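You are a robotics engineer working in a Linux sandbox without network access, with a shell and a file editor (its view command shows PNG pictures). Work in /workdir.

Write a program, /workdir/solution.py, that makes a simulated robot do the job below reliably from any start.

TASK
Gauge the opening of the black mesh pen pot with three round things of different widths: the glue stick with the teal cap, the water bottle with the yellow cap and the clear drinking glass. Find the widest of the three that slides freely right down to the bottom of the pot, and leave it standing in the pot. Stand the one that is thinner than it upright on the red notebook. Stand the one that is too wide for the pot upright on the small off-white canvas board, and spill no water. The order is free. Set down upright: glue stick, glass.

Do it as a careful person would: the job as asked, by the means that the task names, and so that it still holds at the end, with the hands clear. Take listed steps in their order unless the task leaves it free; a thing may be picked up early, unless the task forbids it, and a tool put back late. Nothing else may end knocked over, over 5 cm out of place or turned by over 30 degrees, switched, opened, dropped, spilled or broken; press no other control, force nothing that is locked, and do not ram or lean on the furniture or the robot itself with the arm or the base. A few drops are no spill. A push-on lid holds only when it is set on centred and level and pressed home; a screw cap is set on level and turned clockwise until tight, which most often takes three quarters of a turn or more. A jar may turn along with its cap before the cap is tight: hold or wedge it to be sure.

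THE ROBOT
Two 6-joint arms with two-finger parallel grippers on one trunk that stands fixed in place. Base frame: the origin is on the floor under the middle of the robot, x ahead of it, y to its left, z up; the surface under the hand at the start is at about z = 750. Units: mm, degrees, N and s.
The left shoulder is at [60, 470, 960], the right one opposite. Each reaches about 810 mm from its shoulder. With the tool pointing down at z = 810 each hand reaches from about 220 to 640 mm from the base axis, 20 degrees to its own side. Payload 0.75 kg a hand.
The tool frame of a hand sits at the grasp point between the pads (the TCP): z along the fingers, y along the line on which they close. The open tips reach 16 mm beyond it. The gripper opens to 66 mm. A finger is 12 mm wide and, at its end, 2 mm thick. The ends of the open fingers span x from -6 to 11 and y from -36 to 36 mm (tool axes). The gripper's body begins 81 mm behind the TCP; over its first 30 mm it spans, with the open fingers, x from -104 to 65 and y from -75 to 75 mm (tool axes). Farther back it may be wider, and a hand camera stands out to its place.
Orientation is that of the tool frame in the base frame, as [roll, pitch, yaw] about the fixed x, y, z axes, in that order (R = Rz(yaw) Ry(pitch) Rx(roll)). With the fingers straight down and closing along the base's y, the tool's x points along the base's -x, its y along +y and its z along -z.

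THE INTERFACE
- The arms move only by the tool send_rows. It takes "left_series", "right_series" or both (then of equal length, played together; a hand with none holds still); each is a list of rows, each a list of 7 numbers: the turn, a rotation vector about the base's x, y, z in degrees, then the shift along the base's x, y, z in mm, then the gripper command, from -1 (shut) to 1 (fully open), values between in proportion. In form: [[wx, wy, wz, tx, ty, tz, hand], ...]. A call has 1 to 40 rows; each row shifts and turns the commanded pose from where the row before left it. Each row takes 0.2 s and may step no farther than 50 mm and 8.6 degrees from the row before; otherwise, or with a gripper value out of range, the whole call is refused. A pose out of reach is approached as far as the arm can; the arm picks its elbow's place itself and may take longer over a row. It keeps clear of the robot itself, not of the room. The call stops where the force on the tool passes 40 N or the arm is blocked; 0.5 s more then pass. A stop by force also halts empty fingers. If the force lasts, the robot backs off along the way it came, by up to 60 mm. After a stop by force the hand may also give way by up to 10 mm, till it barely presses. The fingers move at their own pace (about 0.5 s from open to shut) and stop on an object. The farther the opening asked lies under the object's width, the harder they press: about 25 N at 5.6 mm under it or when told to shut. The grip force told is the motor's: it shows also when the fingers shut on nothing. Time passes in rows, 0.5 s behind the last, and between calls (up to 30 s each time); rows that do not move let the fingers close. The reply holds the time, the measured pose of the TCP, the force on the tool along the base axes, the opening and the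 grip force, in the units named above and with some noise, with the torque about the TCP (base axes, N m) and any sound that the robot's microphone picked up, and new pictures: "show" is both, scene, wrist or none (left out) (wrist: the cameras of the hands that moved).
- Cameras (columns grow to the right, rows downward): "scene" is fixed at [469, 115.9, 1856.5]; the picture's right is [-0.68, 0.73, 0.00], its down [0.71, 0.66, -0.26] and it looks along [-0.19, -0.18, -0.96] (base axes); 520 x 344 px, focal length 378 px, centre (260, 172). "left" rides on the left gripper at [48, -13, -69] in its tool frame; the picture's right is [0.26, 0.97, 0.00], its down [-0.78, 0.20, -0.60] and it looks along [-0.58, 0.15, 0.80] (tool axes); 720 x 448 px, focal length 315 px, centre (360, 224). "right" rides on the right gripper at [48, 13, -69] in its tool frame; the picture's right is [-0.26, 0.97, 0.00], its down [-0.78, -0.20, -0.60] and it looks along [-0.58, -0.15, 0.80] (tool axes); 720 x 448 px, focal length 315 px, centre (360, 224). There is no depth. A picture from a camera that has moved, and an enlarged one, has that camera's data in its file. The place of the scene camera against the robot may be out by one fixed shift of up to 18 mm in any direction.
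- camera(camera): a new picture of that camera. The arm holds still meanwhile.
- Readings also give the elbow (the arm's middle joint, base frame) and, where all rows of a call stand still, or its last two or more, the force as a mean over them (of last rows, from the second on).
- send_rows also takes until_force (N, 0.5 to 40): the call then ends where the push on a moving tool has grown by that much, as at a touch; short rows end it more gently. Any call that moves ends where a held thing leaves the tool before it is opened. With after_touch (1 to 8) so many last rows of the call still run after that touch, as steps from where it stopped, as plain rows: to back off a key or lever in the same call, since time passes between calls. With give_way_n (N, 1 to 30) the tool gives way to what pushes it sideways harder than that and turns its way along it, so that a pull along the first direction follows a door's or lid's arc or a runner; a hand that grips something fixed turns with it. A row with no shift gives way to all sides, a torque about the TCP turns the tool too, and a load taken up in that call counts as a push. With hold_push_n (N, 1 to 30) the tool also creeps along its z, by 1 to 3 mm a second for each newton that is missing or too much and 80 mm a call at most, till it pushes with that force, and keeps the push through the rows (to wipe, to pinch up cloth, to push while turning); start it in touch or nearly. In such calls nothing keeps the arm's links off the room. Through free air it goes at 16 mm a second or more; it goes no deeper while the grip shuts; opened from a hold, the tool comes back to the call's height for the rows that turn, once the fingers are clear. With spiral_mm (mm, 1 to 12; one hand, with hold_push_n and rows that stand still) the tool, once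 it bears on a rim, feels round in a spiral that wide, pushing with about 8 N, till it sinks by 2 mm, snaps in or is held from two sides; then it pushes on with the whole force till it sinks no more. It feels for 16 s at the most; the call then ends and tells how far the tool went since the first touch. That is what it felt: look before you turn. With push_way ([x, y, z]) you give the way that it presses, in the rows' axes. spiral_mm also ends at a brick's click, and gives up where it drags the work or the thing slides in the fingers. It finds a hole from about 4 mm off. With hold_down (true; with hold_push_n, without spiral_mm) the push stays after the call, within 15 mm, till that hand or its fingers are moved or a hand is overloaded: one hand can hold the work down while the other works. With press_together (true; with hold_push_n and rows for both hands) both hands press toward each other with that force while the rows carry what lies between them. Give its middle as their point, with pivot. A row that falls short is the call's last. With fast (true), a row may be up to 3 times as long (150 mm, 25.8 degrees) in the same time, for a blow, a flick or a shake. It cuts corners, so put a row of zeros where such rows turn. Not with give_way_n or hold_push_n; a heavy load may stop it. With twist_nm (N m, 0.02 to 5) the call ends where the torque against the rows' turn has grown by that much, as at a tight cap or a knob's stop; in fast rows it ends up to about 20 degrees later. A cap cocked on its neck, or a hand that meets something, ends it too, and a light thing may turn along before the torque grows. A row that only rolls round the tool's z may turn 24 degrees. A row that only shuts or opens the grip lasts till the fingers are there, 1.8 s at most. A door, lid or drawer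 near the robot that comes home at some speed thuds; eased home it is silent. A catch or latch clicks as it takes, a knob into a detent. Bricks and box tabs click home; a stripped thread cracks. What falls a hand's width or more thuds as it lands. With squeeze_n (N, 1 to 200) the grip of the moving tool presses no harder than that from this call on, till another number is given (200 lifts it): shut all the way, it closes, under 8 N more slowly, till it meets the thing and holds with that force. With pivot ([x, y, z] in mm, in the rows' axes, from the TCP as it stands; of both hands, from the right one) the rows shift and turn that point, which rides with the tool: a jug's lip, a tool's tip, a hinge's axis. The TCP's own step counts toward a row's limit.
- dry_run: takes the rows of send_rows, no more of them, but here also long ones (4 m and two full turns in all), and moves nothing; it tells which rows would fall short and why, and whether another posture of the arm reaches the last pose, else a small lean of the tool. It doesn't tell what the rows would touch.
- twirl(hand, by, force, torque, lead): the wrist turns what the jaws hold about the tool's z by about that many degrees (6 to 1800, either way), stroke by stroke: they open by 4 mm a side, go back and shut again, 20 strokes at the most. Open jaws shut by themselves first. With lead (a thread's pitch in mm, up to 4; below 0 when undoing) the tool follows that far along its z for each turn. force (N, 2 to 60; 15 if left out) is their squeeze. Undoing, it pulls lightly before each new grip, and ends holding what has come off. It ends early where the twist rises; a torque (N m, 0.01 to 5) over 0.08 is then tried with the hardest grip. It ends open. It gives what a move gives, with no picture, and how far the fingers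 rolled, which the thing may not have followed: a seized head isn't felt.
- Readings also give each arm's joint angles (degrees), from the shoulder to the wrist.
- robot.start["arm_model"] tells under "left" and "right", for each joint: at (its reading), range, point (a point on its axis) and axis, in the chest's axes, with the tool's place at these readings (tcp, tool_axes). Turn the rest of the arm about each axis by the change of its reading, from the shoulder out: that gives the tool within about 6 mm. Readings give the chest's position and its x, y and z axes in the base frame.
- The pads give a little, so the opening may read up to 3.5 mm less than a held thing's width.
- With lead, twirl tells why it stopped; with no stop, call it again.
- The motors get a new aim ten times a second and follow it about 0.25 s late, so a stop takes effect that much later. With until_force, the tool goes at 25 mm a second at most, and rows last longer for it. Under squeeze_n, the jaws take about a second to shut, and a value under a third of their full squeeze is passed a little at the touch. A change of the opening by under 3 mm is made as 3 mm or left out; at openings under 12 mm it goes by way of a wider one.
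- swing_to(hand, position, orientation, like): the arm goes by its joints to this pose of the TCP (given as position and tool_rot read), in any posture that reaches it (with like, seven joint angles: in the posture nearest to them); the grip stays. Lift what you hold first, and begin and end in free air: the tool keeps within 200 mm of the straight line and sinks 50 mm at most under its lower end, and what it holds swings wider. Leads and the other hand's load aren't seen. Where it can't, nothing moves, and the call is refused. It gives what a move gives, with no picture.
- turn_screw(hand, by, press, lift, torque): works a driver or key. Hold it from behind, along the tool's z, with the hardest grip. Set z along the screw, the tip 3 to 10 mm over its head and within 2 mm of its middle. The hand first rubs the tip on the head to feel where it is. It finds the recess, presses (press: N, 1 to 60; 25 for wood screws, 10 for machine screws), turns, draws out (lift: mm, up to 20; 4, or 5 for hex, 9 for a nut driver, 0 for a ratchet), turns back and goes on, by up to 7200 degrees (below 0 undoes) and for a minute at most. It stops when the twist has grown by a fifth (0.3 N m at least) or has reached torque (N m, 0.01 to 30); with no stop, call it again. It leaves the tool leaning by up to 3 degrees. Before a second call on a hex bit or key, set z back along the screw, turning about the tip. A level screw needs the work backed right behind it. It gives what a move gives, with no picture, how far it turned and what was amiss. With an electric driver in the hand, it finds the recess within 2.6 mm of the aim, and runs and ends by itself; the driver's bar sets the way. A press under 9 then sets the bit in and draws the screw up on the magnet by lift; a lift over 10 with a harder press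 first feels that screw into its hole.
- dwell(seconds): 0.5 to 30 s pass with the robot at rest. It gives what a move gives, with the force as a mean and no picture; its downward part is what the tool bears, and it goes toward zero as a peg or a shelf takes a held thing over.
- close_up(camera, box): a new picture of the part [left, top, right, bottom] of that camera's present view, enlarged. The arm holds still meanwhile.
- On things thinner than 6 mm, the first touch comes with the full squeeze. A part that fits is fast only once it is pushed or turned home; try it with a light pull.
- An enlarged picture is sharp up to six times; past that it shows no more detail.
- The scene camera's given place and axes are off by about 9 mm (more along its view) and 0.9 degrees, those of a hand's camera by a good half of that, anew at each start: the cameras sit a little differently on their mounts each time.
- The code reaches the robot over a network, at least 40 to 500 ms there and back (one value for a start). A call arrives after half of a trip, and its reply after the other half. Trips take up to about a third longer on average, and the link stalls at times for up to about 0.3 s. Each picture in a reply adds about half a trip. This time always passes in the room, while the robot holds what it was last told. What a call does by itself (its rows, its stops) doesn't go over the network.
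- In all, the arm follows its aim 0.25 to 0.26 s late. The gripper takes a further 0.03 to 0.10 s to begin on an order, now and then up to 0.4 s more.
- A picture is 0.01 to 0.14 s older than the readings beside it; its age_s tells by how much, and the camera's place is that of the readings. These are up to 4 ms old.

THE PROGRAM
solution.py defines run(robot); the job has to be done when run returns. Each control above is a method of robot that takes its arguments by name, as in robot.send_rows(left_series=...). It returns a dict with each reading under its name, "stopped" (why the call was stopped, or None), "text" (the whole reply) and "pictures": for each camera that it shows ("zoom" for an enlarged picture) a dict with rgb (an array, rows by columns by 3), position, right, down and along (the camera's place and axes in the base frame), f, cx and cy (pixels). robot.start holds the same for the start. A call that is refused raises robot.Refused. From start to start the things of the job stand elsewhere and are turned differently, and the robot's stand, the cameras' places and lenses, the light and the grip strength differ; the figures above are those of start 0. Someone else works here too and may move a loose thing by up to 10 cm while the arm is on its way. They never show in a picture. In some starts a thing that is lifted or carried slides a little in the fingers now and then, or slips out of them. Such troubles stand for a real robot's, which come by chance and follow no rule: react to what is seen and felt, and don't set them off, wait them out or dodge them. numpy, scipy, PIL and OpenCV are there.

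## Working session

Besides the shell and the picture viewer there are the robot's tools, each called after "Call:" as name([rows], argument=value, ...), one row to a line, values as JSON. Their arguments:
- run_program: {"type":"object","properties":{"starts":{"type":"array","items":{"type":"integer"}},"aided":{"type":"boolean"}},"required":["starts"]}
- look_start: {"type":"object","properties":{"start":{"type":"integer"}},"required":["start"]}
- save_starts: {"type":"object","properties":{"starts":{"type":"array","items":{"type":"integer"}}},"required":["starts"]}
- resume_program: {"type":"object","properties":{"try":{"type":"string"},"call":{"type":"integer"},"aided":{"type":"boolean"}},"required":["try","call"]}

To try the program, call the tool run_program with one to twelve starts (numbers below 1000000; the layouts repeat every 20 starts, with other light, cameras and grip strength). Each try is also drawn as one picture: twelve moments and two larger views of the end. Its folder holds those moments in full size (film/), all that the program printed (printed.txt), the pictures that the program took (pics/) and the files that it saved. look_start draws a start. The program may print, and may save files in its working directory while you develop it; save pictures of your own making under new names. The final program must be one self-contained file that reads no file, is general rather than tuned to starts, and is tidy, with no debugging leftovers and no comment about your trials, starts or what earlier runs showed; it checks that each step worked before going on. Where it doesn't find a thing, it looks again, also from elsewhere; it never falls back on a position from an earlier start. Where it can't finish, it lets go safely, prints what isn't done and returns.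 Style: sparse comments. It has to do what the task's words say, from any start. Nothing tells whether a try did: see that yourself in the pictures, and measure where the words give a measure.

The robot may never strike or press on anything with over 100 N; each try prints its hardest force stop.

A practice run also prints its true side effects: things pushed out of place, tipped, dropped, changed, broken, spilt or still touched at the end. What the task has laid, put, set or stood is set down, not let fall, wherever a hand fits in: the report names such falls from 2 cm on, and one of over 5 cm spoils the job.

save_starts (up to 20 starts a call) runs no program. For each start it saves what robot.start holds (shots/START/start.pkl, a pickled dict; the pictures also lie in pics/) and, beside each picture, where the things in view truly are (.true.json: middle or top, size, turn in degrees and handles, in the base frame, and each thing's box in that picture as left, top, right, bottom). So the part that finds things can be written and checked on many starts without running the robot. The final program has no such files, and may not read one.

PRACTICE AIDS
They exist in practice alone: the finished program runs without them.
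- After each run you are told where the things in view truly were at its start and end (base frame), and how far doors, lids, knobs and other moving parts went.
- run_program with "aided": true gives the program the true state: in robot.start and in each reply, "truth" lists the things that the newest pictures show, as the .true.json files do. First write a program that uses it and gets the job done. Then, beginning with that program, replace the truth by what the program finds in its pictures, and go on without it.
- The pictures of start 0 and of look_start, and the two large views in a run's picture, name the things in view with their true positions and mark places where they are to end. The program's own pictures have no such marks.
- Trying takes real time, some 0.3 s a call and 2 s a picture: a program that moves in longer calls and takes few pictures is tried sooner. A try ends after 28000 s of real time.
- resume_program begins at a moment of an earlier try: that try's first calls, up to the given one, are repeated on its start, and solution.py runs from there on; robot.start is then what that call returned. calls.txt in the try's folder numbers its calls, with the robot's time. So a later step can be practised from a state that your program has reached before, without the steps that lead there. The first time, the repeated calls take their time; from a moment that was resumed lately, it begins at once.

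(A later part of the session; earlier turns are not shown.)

Call:
run_program(starts=[71020,71041,71062,71083,71104,71125,71146,71167,71188,71209])

```text
start 71020: the program ran to its end; ended at 486 s after 242 calls; force stops 0; side effects: none; picture: runs/037_start71020/film.png
truly, at the start (base frame, mm): glue stick middle [527.0, 86.0, 798.0], turned 151.0 degrees; notebook middle [434.0, 262.0, 756.0], turned 58.0 degrees; water bottle middle [551.0, -213.0, 856.0], turned -4.0 degrees; pen pot middle [412.0, -69.0, 799.0], turned -174.0 degrees; brush water glass middle [424.0, -257.0, 796.0], turned 7.0 degrees; small canvas board middle [380.0, -470.0, 751.0], turned -35.0 degrees; lid middle [551.0, -213.0, 960.0], turned -4.0 degrees; white eraser middle [630.0, -355.0, 756.0], turned -65.0 degrees; clear ruler middle [665.0, -121.0, 764.0], turned 92.0 degrees; short yellow pencil middle [676.0, -101.0, 768.0], turned 71.0 degrees; art brush middle [615.0, 300.0, 755.0], turned -91.0 degrees
truly, at the end (base frame, mm): glue stick middle [437.0, 262.0, 811.0], turned 161.0 degrees; notebook middle [434.0, 262.0, 756.0], turned 57.0 degrees; water bottle middle [413.0, -68.0, 860.0], turned 17.0 degrees; pen pot middle [412.0, -69.0, 799.0], turned -174.0 degrees; brush water glass middle [382.0, -470.0, 799.0], turned -23.0 degrees; small canvas board middle [380.0, -470.0, 751.0], turned -35.0 degrees; lid middle [413.0, -67.0, 964.0], turned 17.0 degrees; art brush middle [615.0, 300.0, 755.0], turned -91.0 degrees; white eraser middle [630.0, -355.0, 756.0], turned -65.0 degrees; art brush middle [655.0, 300.0, 755.0], turned -88.0 degrees; green soft lead pencil middle [595.0, -500.0, 754.0], turned 86.0 degrees
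truly, parts that move: lamp shade turns from -50 (shut) to 50 (open) degrees: -0 at the start, -0 to -0 on the way, -0 at the end; watercolour box lid turns from 0 (shut) to 115 (open) degrees: 115 at the start, 115 to 115 on the way, 115 at the end; right table drawer slides from 0 (shut) to 320 (open) mm: 0 at the start, 0 to 0 on the way, 0 at the end

start 71041: the program ran to its end; ended at 524 s after 247 calls; force stops 0; side effects: none; picture: runs/037_start71041/film.png
truly, at the start (base frame, mm): glue stick middle [402.0, 141.0, 798.0], turned 16.0 degrees; notebook middle [462.0, 358.0, 756.0], turned -114.0 degrees; water bottle middle [388.0, -14.0, 856.0], turned -161.0 degrees; pen pot middle [512.0, 24.0, 799.0], turned -110.0 degrees; brush water glass middle [511.0, -241.0, 796.0], turned -130.0 degrees; small canvas board middle [463.0, -389.0, 751.0], turned -100.0 degrees; lid middle [388.0, -14.0, 960.0], turned -161.0 degrees
truly, at the end (base frame, mm): glue stick middle [464.0, 355.0, 811.0], turned 44.0 degrees; notebook middle [462.0, 358.0, 756.0], turned -114.0 degrees; water bottle middle [510.0, 21.0, 860.0], turned -150.0 degrees; pen pot middle [512.0, 24.0, 799.0], turned -110.0 degrees; brush water glass middle [463.0, -388.0, 799.0], turned -144.0 degrees; small canvas board middle [463.0, -389.0, 751.0], turned -100.0 degrees; lid middle [510.0, 21.0, 964.0], turned -150.0 degrees; art brush middle [615.0, 350.0, 755.0], turned -91.0 degrees; white eraser middle [630.0, -305.0, 756.0], turned -65.0 degrees; green soft lead pencil middle [595.0, -450.0, 754.0], turned 86.0 degrees; art brush middle [655.0, 350.0, 755.0], turned -88.0 degrees
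truly, parts that move: lamp shade turns from -50 (shut) to 50 (open) degrees: -0 at the start, -0 to -0 on the way, -0 at the end; watercolour box lid turns from 0 (shut) to 115 (open) degrees: 115 at the start, 115 to 115 on the way, 115 at the end; lamp arm turns from -25 (shut) to 45 (open) degrees: -0 at the start, -0 to -0 on the way, -0 at the end

start 71062: the program ran to its end; ended at 531 s after 242 calls; force stops 0; side effects: none; picture: runs/037_start71062/film.png
truly, at the start (base frame, mm): glue stick middle [447.0, 200.0, 798.0], turned -134.0 degrees; notebook middle [321.0, 336.0, 756.0], turned -175.0 degrees; water bottle middle [458.0, -67.0, 856.0], turned -80.0 degrees; pen pot middle [417.0, 100.0, 799.0], turned -104.0 degrees; brush water glass middle [443.0, -162.0, 796.0], turned -176.0 degrees; small canvas board middle [367.0, -397.0, 751.0], turned 71.0 degrees; lid middle [458.0, -67.0, 960.0], turned -80.0 degrees; art brush middle [565.0, 400.0, 755.0], turned -91.0 degrees; art brush middle [605.0, 400.0, 755.0], turned -88.0 degrees; short yellow pencil middle [626.0, -1.0, 768.0], turned 71.0 degrees; clear ruler middle [615.0, -21.0, 764.0], turned 92.0 degrees; drawing of the hut middle [655.0, 0.0, 763.0], its own corners [[760.0, -148.0, 763.0], [760.0, 149.0, 763.0], [550.0, 148.0, 763.0], [550.0, -149.0, 763.0]], 100% lying open; green writing pad middle [660.0, -2.0, 761.0], turned 93.0 degrees
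truly, at the end (base frame, mm): glue stick middle [322.0, 333.0, 811.0], turned -126.0 degrees; notebook middle [321.0, 336.0, 756.0], turned -175.0 degrees; water bottle middle [415.0, 100.0, 860.0], turned -68.0 degrees; pen pot middle [417.0, 100.0, 799.0], turned -104.0 degrees; brush water glass middle [366.0, -399.0, 799.0], turned 156.0 degrees; small canvas board middle [367.0, -397.0, 751.0], turned 71.0 degrees; lid middle [415.0, 100.0, 964.0], turned -68.0 degrees; green soft lead pencil middle [545.0, -400.0, 754.0], turned 86.0 degrees; art brush middle [565.0, 400.0, 755.0], turned -91.0 degrees; white eraser middle [580.0, -255.0, 756.0], turned -65.0 degrees; art brush middle [605.0, 400.0, 755.0], turned -88.0 degrees
truly, parts that move: watercolour box lid turns from 0 (shut) to 115 (open) degrees: 115 at the start, 115 to 115 on the way, 115 at the end; shavings drawer slides from 0 (shut) to 50 (open) mm: 0 at the start, 0 to 0 on the way, 0 at the end; lamp shade turns from -50 (shut) to 50 (open) degrees: -0 at the start, -0 to -0 on the way, -0 at the end

start 71083: the program ran to its end; ended at 501 s after 242 calls; force stops 0; side effects: none; picture: runs/037_start71083/film.png
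truly, at the start (base frame, mm): glue stick middle [409.0, 149.0, 798.0], turned 41.0 degrees; notebook middle [428.0, 374.0, 756.0], turned -52.0 degrees; water bottle middle [409.0, -63.0, 856.0], turned -91.0 degrees; pen pot middle [456.0, 72.0, 799.0], turned -84.0 degrees; brush water glass middle [448.0, -194.0, 796.0], turned 5.0 degrees; small canvas board middle [366.0, -379.0, 751.0], turned 41.0 degrees; lid middle [409.0, -63.0, 960.0], turned -91.0 degrees; clear ruler middle [665.0, -71.0, 764.0], turned 92.0 degrees; short yellow pencil middle [676.0, -51.0, 768.0], turned 71.0 degrees; white eraser middle [630.0, -305.0, 756.0], turned -65.0 degrees; art brush middle [615.0, 350.0, 755.0], turned -91.0 degrees
truly, at the end (base frame, mm): glue stick middle [429.0, 369.0, 811.0], turned 68.0 degrees; notebook middle [428.0, 374.0, 756.0], turned -52.0 degrees; water bottle middle [458.0, 71.0, 860.0], turned -79.0 degrees; pen pot middle [456.0, 72.0, 799.0], turned -84.0 degrees; brush water glass middle [368.0, -378.0, 799.0], turned -16.0 degrees; small canvas board middle [366.0, -379.0, 751.0], turned 41.0 degrees; lid middle [458.0, 71.0, 964.0], turned -79.0 degrees; art brush middle [615.0, 350.0, 755.0], turned -91.0 degrees; white eraser middle [630.0, -305.0, 756.0], turned -65.0 degrees; green soft lead pencil middle [595.0, -450.0, 754.0], turned 86.0 degrees; art brush middle [655.0, 350.0, 755.0], turned -88.0 degrees
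truly, parts that move: left table drawer slides from 0 (shut) to 320 (open) mm: 0 at the start, 0 to 0 on the way, 0 at the end; right table drawer slides from 0 (shut) to 320 (open) mm: 0 at the start, 0 to 0 on the way, 0 at the end; watercolour box lid turns from 0 (shut) to 115 (open) degrees: 115 at the start, 115 to 115 on the way, 115 at the end; lamp shade turns from -50 (shut) to 50 (open) degrees: -0 at the start, -0 to -0 on the way, -0 at the end; lamp arm turns from -25 (shut) to 45 (open) degrees: -0 at the start, -0 to -0 on the way, -0 at the end

start 71104: the program ran to its end; ended at 477 s after 244 calls; force stops 0; side effects: none; picture: runs/037_start71104/film.png
truly, at the start (base frame, mm): glue stick middle [426.0, 145.0, 798.0], turned 65.0 degrees; notebook middle [415.0, 431.0, 756.0], turned -108.0 degrees; water bottle middle [353.0, -39.0, 856.0], turned 76.0 degrees; pen pot middle [484.0, 11.0, 799.0], turned 95.0 degrees; brush water glass middle [417.0, -158.0, 796.0], turned -77.0 degrees; small canvas board middle [355.0, -354.0, 751.0], turned 9.0 degrees; lid middle [353.0, -39.0, 960.0], turned 76.0 degrees; short yellow pencil middle [626.0, -1.0, 768.0], turned 71.0 degrees; clear ruler middle [615.0, -21.0, 764.0], turned 92.0 degrees; white eraser middle [580.0, -255.0, 756.0], turned -65.0 degrees; drawing of the hut middle [655.0, 0.0, 763.0], its own corners [[760.0, -149.0, 763.0], [760.0, 148.0, 763.0], [550.0, 148.0, 763.0], [550.0, -149.0, 763.0]], 100% lying open; green writing pad middle [660.0, -2.0, 761.0], turned 93.0 degrees; art brush middle [565.0, 400.0, 755.0], turned -91.0 degrees
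truly, at the end (base frame, mm): glue stick middle [418.0, 428.0, 811.0], turned 99.0 degrees; notebook middle [415.0, 431.0, 756.0], turned -108.0 degrees; water bottle middle [485.0, 11.0, 860.0], turned 88.0 degrees; pen pot middle [484.0, 11.0, 799.0], turned 96.0 degrees; brush water glass middle [352.0, -353.0, 799.0], turned -93.0 degrees; small canvas board middle [355.0, -354.0, 751.0], turned 9.0 degrees; lid middle [485.0, 11.0, 964.0], turned 88.0 degrees; art brush middle [565.0, 400.0, 755.0], turned -91.0 degrees; green soft lead pencil middle [545.0, -400.0, 754.0], turned 86.0 degrees; art brush middle [605.0, 400.0, 755.0], turned -88.0 degrees; white eraser middle [580.0, -255.0, 756.0], turned -65.0 degrees
truly, parts that move: watercolour box lid turns from 0 (shut) to 115 (open) degrees: 115 at the start, 115 to 115 on the way, 115 at the end; shavings drawer slides from 0 (shut) to 50 (open) mm: 0 at the start, 0 to 0 on the way, 0 at the end; lamp switch slides from 0 (shut) to 3 (open) mm: -0 at the start, -0 to -0 on the way, -0 at the end; lamp shade turns from -50 (shut) to 50 (open) degrees: -0 at the start, -0 to -0 on the way, -0 at the end; lamp arm turns from -25 (shut) to 45 (open) degrees: -0 at the start, -0 to -0 on the way, -0 at the end

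start 71125: the program ran to its end; ended at 565 s after 243 calls; force stops 0; side effects: none; picture: runs/037_start71125/film.png
truly, at the start (base frame, mm): glue stick middle [480.0, 115.0, 798.0], turned -143.0 degrees; notebook middle [411.0, 309.0, 756.0], turned 33.0 degrees; water bottle middle [506.0, -165.0, 856.0], turned 49.0 degrees; pen pot middle [484.0, -3.0, 799.0], turned 170.0 degrees; brush water glass middle [393.0, -133.0, 796.0], turned 127.0 degrees; small canvas board middle [475.0, -334.0, 751.0], turned -6.0 degrees; lid middle [506.0, -165.0, 960.0], turned 49.0 degrees; clear ruler middle [665.0, -121.0, 764.0], turned 92.0 degrees; art brush middle [615.0, 300.0, 755.0], turned -91.0 degrees; short yellow pencil middle [676.0, -101.0, 768.0], turned 71.0 degrees
truly, at the end (base frame, mm): glue stick middle [415.0, 307.0, 811.0], turned -128.0 degrees; notebook middle [411.0, 309.0, 756.0], turned 33.0 degrees; water bottle middle [481.0, -4.0, 860.0], turned 63.0 degrees; pen pot middle [484.0, -2.0, 799.0], turned 170.0 degrees; brush water glass middle [479.0, -337.0, 799.0], turned 91.0 degrees; small canvas board middle [475.0, -334.0, 751.0], turned -6.0 degrees; lid middle [481.0, -4.0, 964.0], turned 63.0 degrees; art brush middle [615.0, 300.0, 755.0], turned -91.0 degrees; white eraser middle [630.0, -355.0, 756.0], turned -65.0 degrees; art brush middle [655.0, 300.0, 755.0], turned -88.0 degrees; green soft lead pencil middle [595.0, -500.0, 754.0], turned 86.0 degrees
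truly, parts that move: lamp shade turns from -50 (shut) to 50 (open) degrees: -0 at the start, -0 to -0 on the way, -0 at the end; watercolour box lid turns from 0 (shut) to 115 (open) degrees: 115 at the start, 115 to 115 on the way, 115 at the end

start 71146: the program ran to its end; ended at 484 s after 242 calls; force stops 0; side effects: none; picture: runs/037_start71146/film.png
truly, at the start (base frame, mm): glue stick middle [314.0, 208.0, 798.0], turned -47.0 degrees; notebook middle [318.0, 358.0, 756.0], turned -82.0 degrees; water bottle middle [354.0, -47.0, 856.0], turned -104.0 degrees; pen pot middle [415.0, 109.0, 799.0], turned -25.0 degrees; brush water glass middle [253.0, -44.0, 796.0], turned 162.0 degrees; small canvas board middle [391.0, -251.0, 751.0], turned -120.0 degrees; lid middle [354.0, -47.0, 960.0], turned -104.0 degrees; clear ruler middle [565.0, -21.0, 764.0], turned 92.0 degrees; short yellow pencil middle [576.0, -1.0, 768.0], turned 71.0 degrees; art brush middle [515.0, 400.0, 755.0], turned -91.0 degrees; drawing of the hut middle [605.0, 0.0, 763.0], its own corners [[710.0, -149.0, 763.0], [710.0, 148.0, 763.0], [500.0, 148.0, 763.0], [500.0, -149.0, 763.0]], 100% lying open; green writing pad middle [610.0, -2.0, 761.0], turned 93.0 degrees; art brush middle [555.0, 400.0, 755.0], turned -88.0 degrees; white eraser middle [530.0, -255.0, 756.0], turned -65.0 degrees; blue lap board middle [618.0, -1.0, 755.0], turned 91.0 degrees; watercolour box middle [655.0, 385.0, 757.0], turned -90.0 degrees
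truly, at the end (base frame, mm): glue stick middle [323.0, 352.0, 811.0], turned -24.0 degrees; notebook middle [318.0, 358.0, 756.0], turned -82.0 degrees; water bottle middle [412.0, 113.0, 860.0], turned -90.0 degrees; pen pot middle [415.0, 111.0, 799.0], turned -25.0 degrees; brush water glass middle [386.0, -253.0, 799.0], turned 135.0 degrees; small canvas board middle [391.0, -251.0, 751.0], turned -120.0 degrees; lid middle [412.0, 113.0, 964.0], turned -90.0 degrees; art brush middle [515.0, 400.0, 755.0], turned -91.0 degrees; green soft lead pencil middle [495.0, -400.0, 754.0], turned 86.0 degrees; art brush middle [555.0, 400.0, 755.0], turned -88.0 degrees; white eraser middle [530.0, -255.0, 756.0], turned -65.0 degrees; even-sided set square middle [633.0, -436.0, 751.0], turned -86.0 degrees; protractor middle [636.0, -303.0, 751.0], turned -98.0 degrees; watercolour box middle [655.0, 385.0, 757.0], turned -90.0 degrees; long set square middle [549.0, -566.0, 751.0], turned -86.0 degrees; watercolour box lid middle [730.0, 385.0, 813.0], turned to 115.0 degrees (shut 0.0, open 115.0)
truly, parts that move: watercolour box lid turns from 0 (shut) to 115 (open) degrees: 115 at the start, 115 to 115 on the way, 115 at the end; lamp switch slides from 0 (shut) to 3 (open) mm: -0 at the start, -0 to -0 on the way, -0 at the end; lamp shade turns from -50 (shut) to 50 (open) degrees: -0 at the start, -0 to -0 on the way, -0 at the end; lamp arm turns from -25 (shut) to 45 (open) degrees: -0 at the start, -0 to -0 on the way, -0 at the end

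start 71167: the program ran to its end; ended at 549 s after 248 calls; force stops 0; side effects: none; picture: runs/037_start71167/film.png
truly, at the start (base frame, mm): glue stick middle [533.0, 98.0, 798.0], turned -71.0 degrees; notebook middle [379.0, 387.0, 756.0], turned 100.0 degrees; water bottle middle [494.0, -101.0, 856.0], turned 12.0 degrees; pen pot middle [415.0, -2.0, 799.0], turned -99.0 degrees; brush water glass middle [445.0, -217.0, 796.0], turned 11.0 degrees; small canvas board middle [386.0, -408.0, 751.0], turned -157.0 degrees; lid middle [494.0, -101.0, 960.0], turned 12.0 degrees; art brush middle [565.0, 300.0, 755.0], turned -91.0 degrees; art brush middle [605.0, 300.0, 755.0], turned -88.0 degrees; lamp shade middle [684.0, -58.0, 1272.0], turned to -0.0 degrees (shut -50.0, open 50.0)
truly, at the end (base frame, mm): glue stick middle [377.0, 387.0, 811.0], turned -51.0 degrees; notebook middle [379.0, 387.0, 756.0], turned 100.0 degrees; water bottle middle [416.0, -1.0, 860.0], turned 23.0 degrees; pen pot middle [415.0, -2.0, 799.0], turned -99.0 degrees; brush water glass middle [383.0, -408.0, 799.0], turned -15.0 degrees; small canvas board middle [386.0, -408.0, 751.0], turned -157.0 degrees; lid middle [416.0, -1.0, 964.0], turned 23.0 degrees; art brush middle [565.0, 300.0, 755.0], turned -91.0 degrees; white eraser middle [580.0, -355.0, 756.0], turned -65.0 degrees; art brush middle [605.0, 300.0, 755.0], turned -88.0 degrees; green soft lead pencil middle [545.0, -500.0, 754.0], turned 86.0 degrees; lamp shade middle [684.0, -58.0, 1272.0], turned to -0.0 degrees (shut -50.0, open 50.0)
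truly, parts that move: lamp shade turns from -50 (shut) to 50 (open) degrees: -0 at the start, -0 to -0 on the way, -0 at the end; watercolour box lid turns from 0 (shut) to 115 (open) degrees: 115 at the start, 115 to 115 on the way, 115 at the end; lamp arm turns from -25 (shut) to 45 (open) degrees: -0 at the start, -0 to -0 on the way, -0 at the end

start 71188: the program ran to its end; ended at 546 s after 260 calls; force stops 0; side effects: none; picture: runs/037_start71188/film.png
truly, at the start (base frame, mm): glue stick middle [370.0, 64.0, 798.0], turned -143.0 degrees; notebook middle [348.0, 368.0, 756.0], turned -110.0 degrees; water bottle middle [309.0, -26.0, 856.0], turned 0.0 degrees; pen pot middle [415.0, 185.0, 799.0], turned 3.0 degrees; brush water glass middle [292.0, -124.0, 796.0], turned -117.0 degrees; small canvas board middle [373.0, -422.0, 751.0], turned 52.0 degrees; lid middle [309.0, -26.0, 960.0], turned 0.0 degrees; art brush middle [565.0, 350.0, 755.0], turned -91.0 degrees; art brush middle [605.0, 350.0, 755.0], turned -88.0 degrees
truly, at the end (base frame, mm): glue stick middle [347.0, 366.0, 811.0], turned -112.0 degrees; notebook middle [348.0, 368.0, 756.0], turned -110.0 degrees; water bottle middle [415.0, 185.0, 860.0], turned 27.0 degrees; pen pot middle [415.0, 185.0, 799.0], turned 3.0 degrees; brush water glass middle [371.0, -419.0, 799.0], turned -165.0 degrees; small canvas board middle [373.0, -422.0, 751.0], turned 52.0 degrees; lid middle [415.0, 185.0, 964.0], turned 27.0 degrees; art brush middle [565.0, 350.0, 755.0], turned -91.0 degrees; white eraser middle [580.0, -305.0, 756.0], turned -65.0 degrees; green soft lead pencil middle [545.0, -450.0, 754.0], turned 86.0 degrees; art brush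 middle [605.0, 350.0, 755.0], turned -88.0 degrees
truly, parts that move: lamp shade turns from -50 (shut) to 50 (open) degrees: -0 at the start, -0 to -0 on the way, -0 at the end; watercolour box lid turns from 0 (shut) to 115 (open) degrees: 115 at the start, 115 to 115 on the way, 115 at the end; lamp arm turns from -25 (shut) to 45 (open) degrees: -0 at the start, -0 to -0 on the way, -0 at the end; lamp switch slides from 0 (shut) to 3 (open) mm: -0 at the start, -0 to -0 on the way, -0 at the end; shavings drawer slides from 0 (shut) to 50 (open) mm: 0 at the start, 0 to 0 on the way, 0 at the end

start 71209: the program ran to its end; ended at 566 s after 248 calls; force stops 0; side effects: none; picture: runs/037_start71209/film.png
truly, at the start (base frame, mm): glue stick middle [499.0, 117.0, 798.0], turned -86.0 degrees; notebook middle [374.0, 341.0, 756.0], turned -160.0 degrees; water bottle middle [379.0, 4.0, 856.0], turned 118.0 degrees; pen pot middle [411.0, 120.0, 799.0], turned 40.0 degrees; brush water glass middle [316.0, -211.0, 796.0], turned 29.0 degrees; small canvas board middle [346.0, -417.0, 751.0], turned 103.0 degrees; lid middle [379.0, 4.0, 960.0], turned 118.0 degrees; clear ruler middle [615.0, -71.0, 764.0], turned 92.0 degrees; short yellow pencil middle [626.0, -51.0, 768.0], turned 71.0 degrees; white eraser middle [580.0, -305.0, 756.0], turned -65.0 degrees; art brush middle [565.0, 350.0, 755.0], turned -91.0 degrees; drawing of the hut middle [655.0, -50.0, 763.0], its own corners [[760.0, -198.0, 763.0], [760.0, 99.0, 763.0], [550.0, 98.0, 763.0], [550.0, -199.0, 763.0]], 100% lying open; green writing pad middle [660.0, -52.0, 761.0], turned 93.0 degrees; blue lap board middle [668.0, -51.0, 755.0], turned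 91.0 degrees; lamp shade middle [684.0, -8.0, 1272.0], turned to -0.0 degrees (shut -50.0, open 50.0); art brush middle [605.0, 350.0, 755.0], turned -88.0 degrees
truly, at the end (base frame, mm): glue stick middle [374.0, 339.0, 811.0], turned -70.0 degrees; notebook middle [374.0, 341.0, 756.0], turned -160.0 degrees; water bottle middle [411.0, 121.0, 860.0], turned 128.0 degrees; pen pot middle [411.0, 120.0, 799.0], turned 40.0 degrees; brush water glass middle [348.0, -417.0, 799.0], turned -10.0 degrees; small canvas board middle [346.0, -417.0, 751.0], turned 103.0 degrees; lid middle [411.0, 121.0, 964.0], turned 128.0 degrees; art brush middle [565.0, 350.0, 755.0], turned -91.0 degrees; white eraser middle [580.0, -305.0, 756.0], turned -65.0 degrees; green soft lead pencil middle [545.0, -450.0, 754.0], turned 86.0 degrees; art brush middle [605.0, 350.0, 755.0], turned -88.0 degrees
truly, parts that move: lamp shade turns from -50 (shut) to 50 (open) degrees: -0 at the start, -0 to -0 on the way, -0 at the end; watercolour box lid turns from 0 (shut) to 115 (open) degrees: 115 at the start, 115 to 115 on the way, 115 at the end; lamp arm turns from -25 (shut) to 45 (open) degrees: -0 at the start, -0 to -0 on the way, -0 at the end; shavings drawer slides from 0 (shut) to 50 (open) mm: 0 at the start, 0 to 0 on the way, 0 at the end; lamp switch slides from 0 (shut) to 3 (open) mm: -0 at the start, -0 to -0 on the way, -0 at the end
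```

Call:
run_program(starts=[71230,71251,71272,71293,71314,71335,71356,71377,71398,71419])

```text
start 71230: the program ran to its end; ended at 520 s after 267 calls; force stops 0; side effects: none; picture: runs/038_start71230/film.png
truly, at the start (base frame, mm): glue stick middle [442.0, 101.0, 798.0], turned -86.0 degrees; notebook middle [364.0, 286.0, 756.0], turned -133.0 degrees; water bottle middle [409.0, -251.0, 856.0], turned -50.0 degrees; pen pot middle [342.0, -30.0, 799.0], turned -162.0 degrees; brush water glass middle [294.0, -228.0, 796.0], turned 154.0 degrees; small canvas board middle [321.0, -422.0, 751.0], turned 158.0 degrees; lid middle [409.0, -251.0, 960.0], turned -50.0 degrees; art brush middle [565.0, 300.0, 755.0], turned -91.0 degrees; short yellow pencil middle [626.0, -101.0, 768.0], turned 71.0 degrees; clear ruler middle [615.0, -121.0, 764.0], turned 92.0 degrees; lamp shade middle [684.0, -58.0, 1272.0], turned to -0.0 degrees (shut -50.0, open 50.0); art brush middle [605.0, 300.0, 755.0], turned -88.0 degrees; drawing of the hut middle [655.0, -100.0, 763.0], its own corners [[760.0, -249.0, 763.0], [760.0, 48.0, 763.0], [550.0, 48.0, 763.0], [550.0, -249.0, 763.0]], 100% lying open; green writing pad middle [660.0, -102.0, 761.0], turned 93.0 degrees
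truly, at the end (base frame, mm): glue stick middle [367.0, 280.0, 811.0], turned -74.0 degrees; notebook middle [364.0, 286.0, 756.0], turned -133.0 degrees; water bottle middle [343.0, -29.0, 860.0], turned -22.0 degrees; pen pot middle [342.0, -30.0, 799.0], turned -162.0 degrees; brush water glass middle [327.0, -423.0, 799.0], turned 112.0 degrees; small canvas board middle [321.0, -422.0, 751.0], turned 158.0 degrees; lid middle [343.0, -29.0, 964.0], turned -22.0 degrees; art brush middle [565.0, 300.0, 755.0], turned -91.0 degrees; white eraser middle [580.0, -355.0, 756.0], turned -65.0 degrees; art brush middle [605.0, 300.0, 755.0], turned -88.0 degrees; green soft lead pencil middle [545.0, -500.0, 754.0], turned 86.0 degrees; lamp shade middle [684.0, -58.0, 1272.0], turned to -0.0 degrees (shut -50.0, open 50.0)
truly, parts that move: lamp shade turns from -50 (shut) to 50 (open) degrees: -0 at the start, -0 to -0 on the way, -0 at the end; watercolour box lid turns from 0 (shut) to 115 (open) degrees: 115 at the start, 115 to 115 on the way, 115 at the end; right table drawer slides from 0 (shut) to 320 (open) mm: 0 at the start, 0 to 0 on the way, 0 at the end

start 71251: the program ran to its end; ended at 632 s after 299 calls; force stops 0; side effects: none; picture: runs/038_start71251/film.png
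truly, at the start (base frame, mm): glue stick middle [536.0, 173.0, 798.0], turned -60.0 degrees; notebook middle [438.0, 439.0, 756.0], turned -90.0 degrees; water bottle middle [368.0, 20.0, 856.0], turned -60.0 degrees; pen pot middle [409.0, 176.0, 799.0], turned -99.0 degrees; brush water glass middle [367.0, -258.0, 796.0], turned 107.0 degrees; small canvas board middle [401.0, -390.0, 751.0], turned -167.0 degrees; lid middle [368.0, 20.0, 960.0], turned -60.0 degrees
truly, at the end (base frame, mm): glue stick middle [439.0, 436.0, 811.0], turned -28.0 degrees; notebook middle [438.0, 439.0, 756.0], turned -90.0 degrees; water bottle middle [409.0, 173.0, 860.0], turned -41.0 degrees; pen pot middle [409.0, 176.0, 799.0], turned -99.0 degrees; brush water glass middle [399.0, -393.0, 799.0], turned 90.0 degrees; small canvas board middle [401.0, -390.0, 751.0], turned -167.0 degrees; lid middle [409.0, 173.0, 964.0], turned -41.0 degrees; art brush middle [615.0, 400.0, 755.0], turned -91.0 degrees; green soft lead pencil middle [595.0, -400.0, 754.0], turned 86.0 degrees; white eraser middle [630.0, -255.0, 756.0], turned -65.0 degrees; art brush middle [655.0, 400.0, 755.0], turned -88.0 degrees
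truly, parts that move: lamp shade turns from -50 (shut) to 50 (open) degrees: -0 at the start, -0 to -0 on the way, -0 at the end; watercolour box lid turns from 0 (shut) to 115 (open) degrees: 115 at the start, 115 to 115 on the way, 115 at the end; shavings drawer slides from 0 (shut) to 50 (open) mm: 0 at the start, 0 to 0 on the way, 0 at the end; lamp arm turns from -25 (shut) to 45 (open) degrees: -0 at the start, -0 to -0 on the way, -0 at the end; lamp switch slides from 0 (shut) to 3 (open) mm: -0 at the start, -0 to -0 on the way, -0 at the end; left table drawer slides from 0 (shut) to 320 (open) mm: 0 at the start, 0 to 0 on the way, 0 at the end
Looking again: the glass has slid too far

start 71272: the program ran to its end; ended at 529 s after 247 calls; force stops 0; side effects: none; picture: runs/038_start71272/film.png
truly, at the start (base frame, mm): glue stick middle [337.0, 85.0, 798.0], turned -58.0 degrees; notebook middle [407.0, 369.0, 756.0], turned 20.0 degrees; water bottle middle [475.0, -235.0, 856.0], turned -136.0 degrees; pen pot middle [423.0, -5.0, 799.0], turned -29.0 degrees; brush water glass middle [328.0, -229.0, 796.0], turned 40.0 degrees; small canvas board middle [396.0, -378.0, 751.0], turned -131.0 degrees; lid middle [475.0, -235.0, 960.0], turned -136.0 degrees; art brush middle [565.0, 300.0, 755.0], turned -91.0 degrees; art brush middle [605.0, 300.0, 755.0], turned -88.0 degrees; short yellow pencil middle [626.0, -101.0, 768.0], turned 71.0 degrees; clear ruler middle [615.0, -121.0, 764.0], turned 92.0 degrees
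truly, at the end (base frame, mm): glue stick middle [409.0, 372.0, 811.0], turned -19.0 degrees; notebook middle [407.0, 369.0, 756.0], turned 20.0 degrees; water bottle middle [422.0, -4.0, 860.0], turned -113.0 degrees; pen pot middle [423.0, -5.0, 799.0], turned -29.0 degrees; brush water glass middle [396.0, -378.0, 799.0], turned 15.0 degrees; small canvas board middle [396.0, -378.0, 751.0], turned -131.0 degrees; lid middle [422.0, -4.0, 964.0], turned -113.0 degrees; art brush middle [565.0, 300.0, 755.0], turned -91.0 degrees; white eraser middle [580.0, -355.0, 756.0], turned -65.0 degrees; art brush middle [605.0, 300.0, 755.0], turned -88.0 degrees; green soft lead pencil middle [545.0, -500.0, 754.0], turned 86.0 degrees; left table drawer middle [465.0, 330.0, 647.0], slid to 0.0 (shut 0.0, open 320.0)
truly, parts that move: watercolour box lid turns from 0 (shut) to 115 (open) degrees: 115 at the start, 115 to 115 on the way, 115 at the end; lamp arm turns from -25 (shut) to 45 (open) degrees: -0 at the start, -0 to -0 on the way, -0 at the end; right table drawer slides from 0 (shut) to 320 (open) mm: 0 at the start, 0 to 0 on the way, 0 at the end; lamp shade turns from -50 (shut) to 50 (open) degrees: -0 at the start, -0 to -0 on the way, -0 at the end; left table drawer slides from 0 (shut) to 320 (open) mm: 0 at the start, 0 to 0 on the way, 0 at the end

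start 71293: the program ran to its end; ended at 578 s after 266 calls; force stops 0; side effects: none; picture: runs/038_start71293/film.png
truly, at the start (base frame, mm): glue stick middle [377.0, 129.0, 798.0], turned -98.0 degrees; notebook middle [365.0, 348.0, 756.0], turned 67.0 degrees; water bottle middle [427.0, -131.0, 856.0], turned -20.0 degrees; pen pot middle [475.0, 61.0, 799.0], turned -18.0 degrees; brush water glass middle [326.0, -80.0, 796.0], turned -76.0 degrees; small canvas board middle [431.0, -445.0, 751.0], turned -161.0 degrees; lid middle [427.0, -131.0, 960.0], turned -20.0 degrees; clear ruler middle [615.0, -71.0, 764.0], turned 92.0 degrees; short yellow pencil middle [626.0, -51.0, 768.0], turned 71.0 degrees; white eraser middle [580.0, -305.0, 756.0], turned -65.0 degrees; art brush middle [565.0, 350.0, 755.0], turned -91.0 degrees; drawing of the hut middle [655.0, -50.0, 763.0], its own corners [[760.0, -198.0, 763.0], [760.0, 99.0, 763.0], [550.0, 98.0, 763.0], [550.0, -199.0, 763.0]], 100% lying open; green writing pad middle [660.0, -52.0, 761.0], turned 93.0 degrees; art brush middle [605.0, 350.0, 755.0], turned -88.0 degrees; lamp shade middle [684.0, -8.0, 1272.0], turned to -0.0 degrees (shut -50.0, open 50.0); blue lap board middle [668.0, -51.0, 755.0], turned 91.0 degrees
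truly, at the end (base frame, mm): glue stick middle [367.0, 350.0, 811.0], turned -73.0 degrees; notebook middle [365.0, 348.0, 756.0], turned 67.0 degrees; water bottle middle [473.0, 61.0, 860.0], turned -12.0 degrees; pen pot middle [475.0, 60.0, 799.0], turned -18.0 degrees; brush water glass middle [426.0, -443.0, 799.0], turned -124.0 degrees; small canvas board middle [431.0, -445.0, 751.0], turned -161.0 degrees; lid middle [473.0, 61.0, 964.0], turned -12.0 degrees; art brush middle [565.0, 350.0, 755.0], turned -91.0 degrees; white eraser middle [580.0, -305.0, 756.0], turned -65.0 degrees; green soft lead pencil middle [545.0, -450.0, 754.0], turned 86.0 degrees; art brush middle [605.0, 350.0, 755.0], turned -88.0 degrees
truly, parts that move: lamp shade turns from -50 (shut) to 50 (open) degrees: -0 at the start, -0 to -0 on the way, -0 at the end; watercolour box lid turns from 0 (shut) to 115 (open) degrees: 115 at the start, 115 to 115 on the way, 115 at the end; lamp arm turns from -25 (shut) to 45 (open) degrees: -0 at the start, -0 to -0 on the way, -0 at the end; shavings drawer slides from 0 (shut) to 50 (open) mm: 0 at the start, 0 to 0 on the way, 0 at the end; sharpener crank turns from 0 (shut) to 360 (open) degrees: 0 at the start, 0 to 0 on the way, 0 at the end

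start 71314: the program ran to its end; ended at 581 s after 256 calls; force stops 0; side effects: none; picture: runs/038_start71314/film.png
truly, at the start (base frame, mm): glue stick middle [350.0, 85.0, 798.0], turned 138.0 degrees; notebook middle [484.0, 283.0, 756.0], turned -92.0 degrees; water bottle middle [515.0, -156.0, 856.0], turned -178.0 degrees; pen pot middle [471.0, 27.0, 799.0], turned 15.0 degrees; brush water glass middle [428.0, -102.0, 796.0], turned -93.0 degrees; small canvas board middle [467.0, -439.0, 751.0], turned 126.0 degrees; lid middle [515.0, -156.0, 960.0], turned -178.0 degrees; white eraser middle [630.0, -305.0, 756.0], turned -65.0 degrees
truly, at the end (base frame, mm): glue stick middle [485.0, 275.0, 811.0], turned 166.0 degrees; notebook middle [484.0, 283.0, 756.0], turned -92.0 degrees; water bottle middle [471.0, 27.0, 860.0], turned -159.0 degrees; pen pot middle [471.0, 27.0, 799.0], turned 15.0 degrees; brush water glass middle [469.0, -439.0, 799.0], turned -136.0 degrees; small canvas board middle [467.0, -439.0, 751.0], turned 126.0 degrees; lid middle [471.0, 27.0, 964.0], turned -159.0 degrees; art brush middle [615.0, 350.0, 755.0], turned -91.0 degrees; green soft lead pencil middle [595.0, -450.0, 754.0], turned 86.0 degrees; white eraser middle [630.0, -305.0, 756.0], turned -65.0 degrees; art brush middle [655.0, 350.0, 755.0], turned -88.0 degrees
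truly, parts that move: watercolour box lid turns from 0 (shut) to 115 (open) degrees: 115 at the start, 115 to 115 on the way, 115 at the end; lamp shade turns from -50 (shut) to 50 (open) degrees: -0 at the start, -0 to -0 on the way, -0 at the end

start 71335: the program ran to its end; ended at 533 s after 248 calls; force stops 0; side effects: none; picture: runs/038_start71335/film.png
truly, at the start (base frame, mm): glue stick middle [529.0, 125.0, 798.0], turned 125.0 degrees; notebook middle [441.0, 451.0, 756.0], turned 122.0 degrees; water bottle middle [425.0, -25.0, 856.0], turned -63.0 degrees; pen pot middle [371.0, 106.0, 799.0], turned -70.0 degrees; brush water glass middle [377.0, -164.0, 796.0], turned 104.0 degrees; small canvas board middle [459.0, -337.0, 751.0], turned 61.0 degrees; lid middle [425.0, -25.0, 960.0], turned -64.0 degrees
truly, at the end (base frame, mm): glue stick middle [444.0, 450.0, 811.0], turned 152.0 degrees; notebook middle [441.0, 451.0, 756.0], turned 122.0 degrees; water bottle middle [369.0, 105.0, 860.0], turned -62.0 degrees; pen pot middle [370.0, 106.0, 799.0], turned -70.0 degrees; brush water glass middle [460.0, -335.0, 799.0], turned 76.0 degrees; small canvas board middle [459.0, -337.0, 751.0], turned 61.0 degrees; lid middle [369.0, 105.0, 964.0], turned -62.0 degrees; art brush middle [615.0, 400.0, 755.0], turned -91.0 degrees; green soft lead pencil middle [595.0, -400.0, 754.0], turned 86.0 degrees; white eraser middle [630.0, -255.0, 756.0], turned -65.0 degrees; art brush middle [655.0, 400.0, 755.0], turned -88.0 degrees
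truly, parts that move: lamp shade turns from -50 (shut) to 50 (open) degrees: -0 at the start, -0 to -0 on the way, -0 at the end; watercolour box lid turns from 0 (shut) to 115 (open) degrees: 115 at the start, 115 to 115 on the way, 115 at the end; shavings drawer slides from 0 (shut) to 50 (open) mm: 0 at the start, 0 to 0 on the way, 0 at the end; lamp switch slides from 0 (shut) to 3 (open) mm: -0 at the start, -0 to -0 on the way, -0 at the end; lamp arm turns from -25 (shut) to 45 (open) degrees: -0 at the start, -0 to -0 on the way, -0 at the end; left table drawer slides from 0 (shut) to 320 (open) mm: 0 at the start, 0 to 0 on the way, 0 at the end

start 71356: the program ran to its end; ended at 576 s after 242 calls; force stops 0; side effects: none; picture: runs/038_start71356/film.png
truly, at the start (base frame, mm): glue stick middle [568.0, 78.0, 798.0], turned 70.0 degrees; notebook middle [402.0, 271.0, 756.0], turned -30.0 degrees; water bottle middle [422.0, -90.0, 856.0], turned 86.0 degrees; pen pot middle [413.0, 55.0, 799.0], turned -155.0 degrees; brush water glass middle [425.0, -279.0, 796.0], turned -11.0 degrees; small canvas board middle [396.0, -430.0, 751.0], turned -32.0 degrees; lid middle [422.0, -90.0, 960.0], turned 86.0 degrees
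truly, at the end (base frame, mm): glue stick middle [401.0, 268.0, 811.0], turned 76.0 degrees; notebook middle [402.0, 271.0, 756.0], turned -30.0 degrees; water bottle middle [413.0, 55.0, 860.0], turned 97.0 degrees; pen pot middle [413.0, 55.0, 799.0], turned -155.0 degrees; brush water glass middle [391.0, -428.0, 799.0], turned -32.0 degrees; small canvas board middle [396.0, -430.0, 751.0], turned -32.0 degrees; lid middle [413.0, 55.0, 964.0], turned 97.0 degrees; art brush middle [615.0, 300.0, 755.0], turned -91.0 degrees; white eraser middle [630.0, -355.0, 756.0], turned -65.0 degrees; art brush middle [655.0, 300.0, 755.0], turned -88.0 degrees; green soft lead pencil middle [595.0, -500.0, 754.0], turned 86.0 degrees
truly, parts that move: lamp shade turns from -50 (shut) to 50 (open) degrees: -0 at the start, -0 to -0 on the way, -0 at the end; watercolour box lid turns from 0 (shut) to 115 (open) degrees: 115 at the start, 115 to 115 on the way, 115 at the end

start 71377: the program ran to its end; ended at 503 s after 256 calls; force stops 0; side effects: none; picture: runs/038_start71377/film.png
truly, at the start (base frame, mm): glue stick middle [333.0, 31.0, 798.0], turned -16.0 degrees; notebook middle [356.0, 333.0, 756.0], turned 19.0 degrees; water bottle middle [454.0, -52.0, 856.0], turned 43.0 degrees; pen pot middle [467.0, 112.0, 799.0], turned -62.0 degrees; brush water glass middle [317.0, -70.0, 796.0], turned -112.0 degrees; small canvas board middle [410.0, -349.0, 751.0], turned -172.0 degrees; lid middle [454.0, -52.0, 960.0], turned 43.0 degrees; art brush middle [565.0, 350.0, 755.0], turned -91.0 degrees; clear ruler middle [615.0, -71.0, 764.0], turned 92.0 degrees; art brush middle [605.0, 350.0, 755.0], turned -88.0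 degrees; short yellow pencil middle [626.0, -51.0, 768.0], turned 71.0 degrees; white eraser middle [580.0, -305.0, 756.0], turned -65.0 degrees; drawing of the hut middle [655.0, -50.0, 763.0], its own corners [[760.0, -199.0, 763.0], [760.0, 98.0, 763.0], [550.0, 98.0, 763.0], [550.0, -199.0, 763.0]], 100% lying open; green writing pad middle [660.0, -52.0, 761.0], turned 93.0 degrees; lamp shade middle [684.0, -8.0, 1272.0], turned to -0.0 degrees (shut -50.0, open 50.0); blue lap board middle [668.0, -51.0, 755.0], turned 91.0 degrees
truly, at the end (base frame, mm): glue stick middle [357.0, 332.0, 811.0], turned 17.0 degrees; notebook middle [356.0, 333.0, 756.0], turned 19.0 degrees; water bottle middle [465.0, 113.0, 860.0], turned 56.0 degrees; pen pot middle [467.0, 112.0, 799.0], turned -62.0 degrees; brush water glass middle [405.0, -351.0, 799.0], turned -156.0 degrees; small canvas board middle [410.0, -349.0, 751.0], turned -172.0 degrees; lid middle [465.0, 113.0, 964.0], turned 56.0 degrees; art brush middle [565.0, 350.0, 755.0], turned -91.0 degrees; white eraser middle [580.0, -305.0, 756.0], turned -65.0 degrees; green soft lead pencil middle [545.0, -450.0, 754.0], turned 86.0 degrees; art brush middle [605.0, 350.0, 755.0], turned -88.0 degrees
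truly, parts that move: lamp shade turns from -50 (shut) to 50 (open) degrees: -0 at the start, -0 to -0 on the way, -0 at the end; watercolour box lid turns from 0 (shut) to 115 (open) degrees: 115 at the start, 115 to 115 on the way, 115 at the end; lamp switch slides from 0 (shut) to 3 (open) mm: -0 at the start, -0 to -0 on the way, -0 at the end; lamp arm turns from -25 (shut) to 45 (open) degrees: -0 at the start, -0 to -0 on the way, -0 at the end

start 71398: the program ran to its end; ended at 571 s after 259 calls; force stops 0; side effects: none; picture: runs/038_start71398/film.png
truly, at the start (base frame, mm): glue stick middle [372.0, 171.0, 798.0], turned -115.0 degrees; notebook middle [361.0, 439.0, 756.0], turned 12.0 degrees; water bottle middle [340.0, -35.0, 856.0], turned 20.0 degrees; pen pot middle [329.0, 76.0, 799.0], turned 162.0 degrees; brush water glass middle [417.0, -149.0, 796.0], turned -88.0 degrees; small canvas board middle [396.0, -344.0, 751.0], turned 153.0 degrees; lid middle [340.0, -35.0, 960.0], turned 20.0 degrees; lamp shade middle [634.0, 42.0, 1272.0], turned to -0.0 degrees (shut -50.0, open 50.0); clear ruler middle [565.0, -21.0, 764.0], turned 92.0 degrees; short yellow pencil middle [576.0, -1.0, 768.0], turned 71.0 degrees
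truly, at the end (base frame, mm): glue stick middle [368.0, 440.0, 811.0], turned -76.0 degrees; notebook middle [361.0, 439.0, 756.0], turned 12.0 degrees; water bottle middle [330.0, 75.0, 860.0], turned 27.0 degrees; pen pot middle [329.0, 76.0, 799.0], turned 162.0 degrees; brush water glass middle [392.0, -344.0, 799.0], turned -110.0 degrees; small canvas board middle [396.0, -344.0, 751.0], turned 153.0 degrees; lid middle [330.0, 75.0, 964.0], turned 27.0 degrees; art brush middle [515.0, 400.0, 755.0], turned -91.0 degrees; green soft lead pencil middle [495.0, -400.0, 754.0], turned 86.0 degrees; white eraser middle [530.0, -255.0, 756.0], turned -65.0 degrees; art brush middle [555.0, 400.0, 755.0], turned -88.0 degrees; lamp shade middle [634.0, 42.0, 1272.0], turned to -0.0 degrees (shut -50.0, open 50.0); even-sided set square middle [633.0, -436.0, 751.0], turned -86.0 degrees; protractor middle [636.0, -303.0, 751.0], turned -98.0 degrees; long set square middle [549.0, -566.0, 751.0], turned -86.0 degrees; watercolour box middle [655.0, 385.0, 757.0], turned -90.0 degrees
truly, parts that move: lamp shade turns from -50 (shut) to 50 (open) degrees: -0 at the start, -0 to -0 on the way, -0 at the end; watercolour box lid turns from 0 (shut) to 115 (open) degrees: 115 at the start, 115 to 115 on the way, 115 at the end; shavings drawer slides from 0 (shut) to 50 (open) mm: 0 at the start, 0 to 0 on the way, 0 at the end; lamp arm turns from -25 (shut) to 45 (open) degrees: -0 at the start, -0 to -0 on the way, -0 at the end

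start 71419: the program ran to its end; ended at 499 s after 237 calls; force stops 0; side effects: none; picture: runs/038_start71419/film.png
truly, at the start (base frame, mm): glue stick middle [353.0, 119.0, 798.0], turned -142.0 degrees; notebook middle [370.0, 269.0, 756.0], turned 71.0 degrees; water bottle middle [391.0, -114.0, 856.0], turned 177.0 degrees; pen pot middle [420.0, 33.0, 799.0], turned -178.0 degrees; brush water glass middle [462.0, -246.0, 796.0], turned -122.0 degrees; small canvas board middle [309.0, -319.0, 751.0], turned -102.0 degrees; lid middle [391.0, -114.0, 960.0], turned 177.0 degrees
truly, at the end (base frame, mm): glue stick middle [374.0, 272.0, 811.0], turned -132.0 degrees; notebook middle [370.0, 269.0, 756.0], turned 71.0 degrees; water bottle middle [420.0, 34.0, 860.0], turned -173.0 degrees; pen pot middle [420.0, 33.0, 799.0], turned -178.0 degrees; brush water glass middle [309.0, -316.0, 799.0], turned -122.0 degrees; small canvas board middle [309.0, -319.0, 751.0], turned -102.0 degrees; lid middle [420.0, 34.0, 964.0], turned -173.0 degrees; art brush middle [565.0, 300.0, 755.0], turned -91.0 degrees; white eraser middle [580.0, -355.0, 756.0], turned -65.0 degrees; art brush middle [605.0, 300.0, 755.0], turned -88.0 degrees; green soft lead pencil middle [545.0, -500.0, 754.0], turned 86.0 degrees; lamp shade middle [684.0, -58.0, 1272.0], turned to -0.0 degrees (shut -50.0, open 50.0)
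truly, parts that move: lamp shade turns from -50 (shut) to 50 (open) degrees: -0 at the start, -0 to -0 on the way, -0 at the end; lamp arm turns from -25 (shut) to 45 (open) degrees: -0 at the start, -0 to -0 on the way, -0 at the end; watercolour box lid turns from 0 (shut) to 115 (open) degrees: 115 at the start, 115 to 115 on the way, 115 at the end
```

View /workdir/runs/038_start71251/film.png

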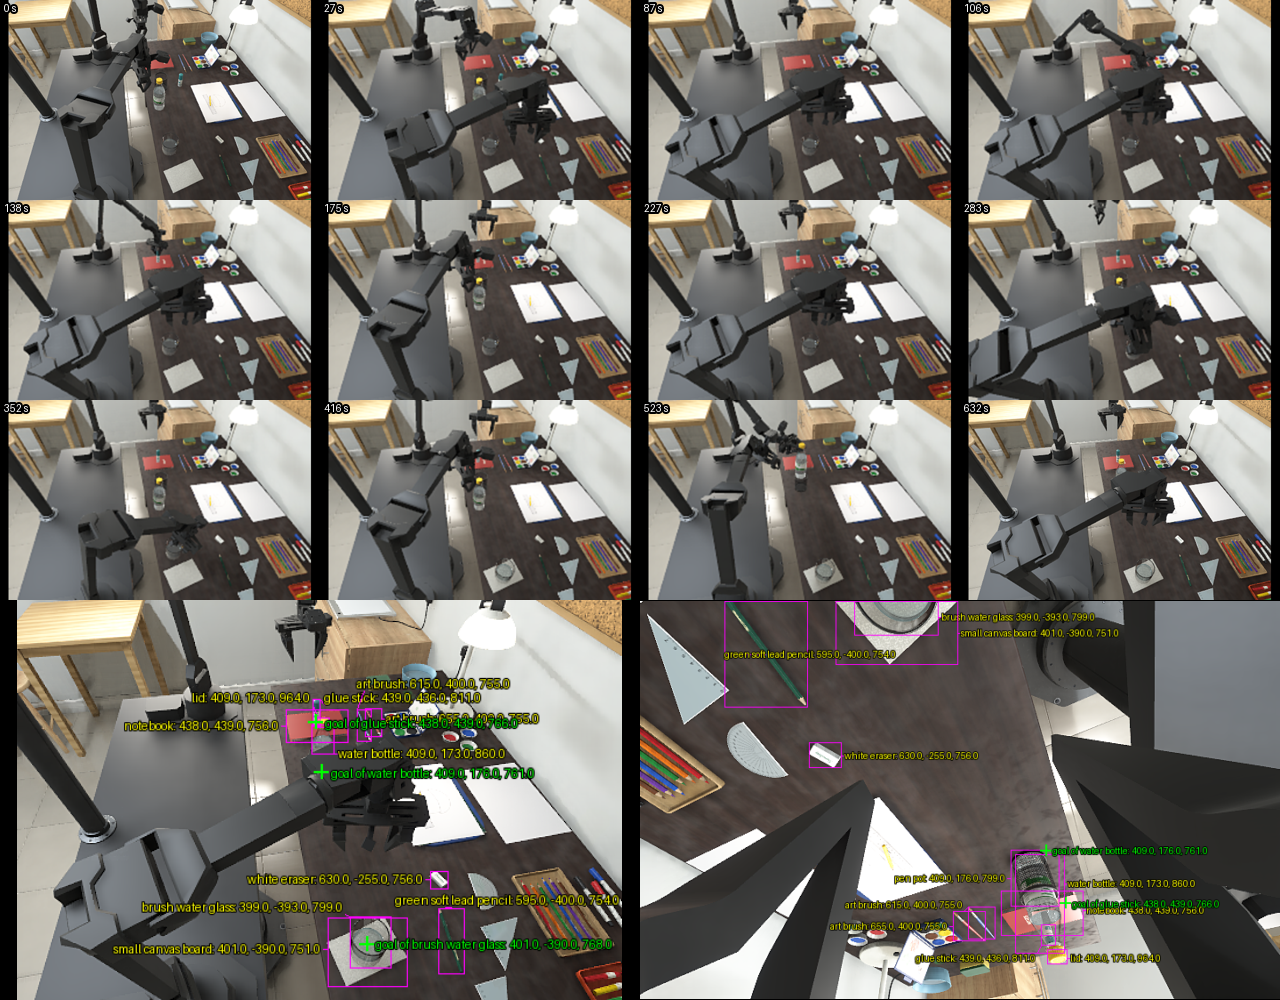

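```bash
cd /workdir && pkill -f 'free -m'; md5sum solution.py runs/038_start71419/solution.py runs/034_start6000/solution.py; grep -n "open(\|pickle\|truth\|import os\|sleep" solution.py; grep -H . runs/03[4-8]_*/printed.txt
```

```text
c52206415632e7fac996f0a3e0cab629  solution.py
c52206415632e7fac996f0a3e0cab629  runs/038_start71419/solution.py
c52206415632e7fac996f0a3e0cab629  runs/034_start6000/solution.py
runs/035_start6010/printed.txt:Looking again: the water bottle has slid too far
runs/035_start6013/printed.txt:Looking again: the glass has slid too far
runs/038_start71251/printed.txt:Looking again: the glass has slid too far
```

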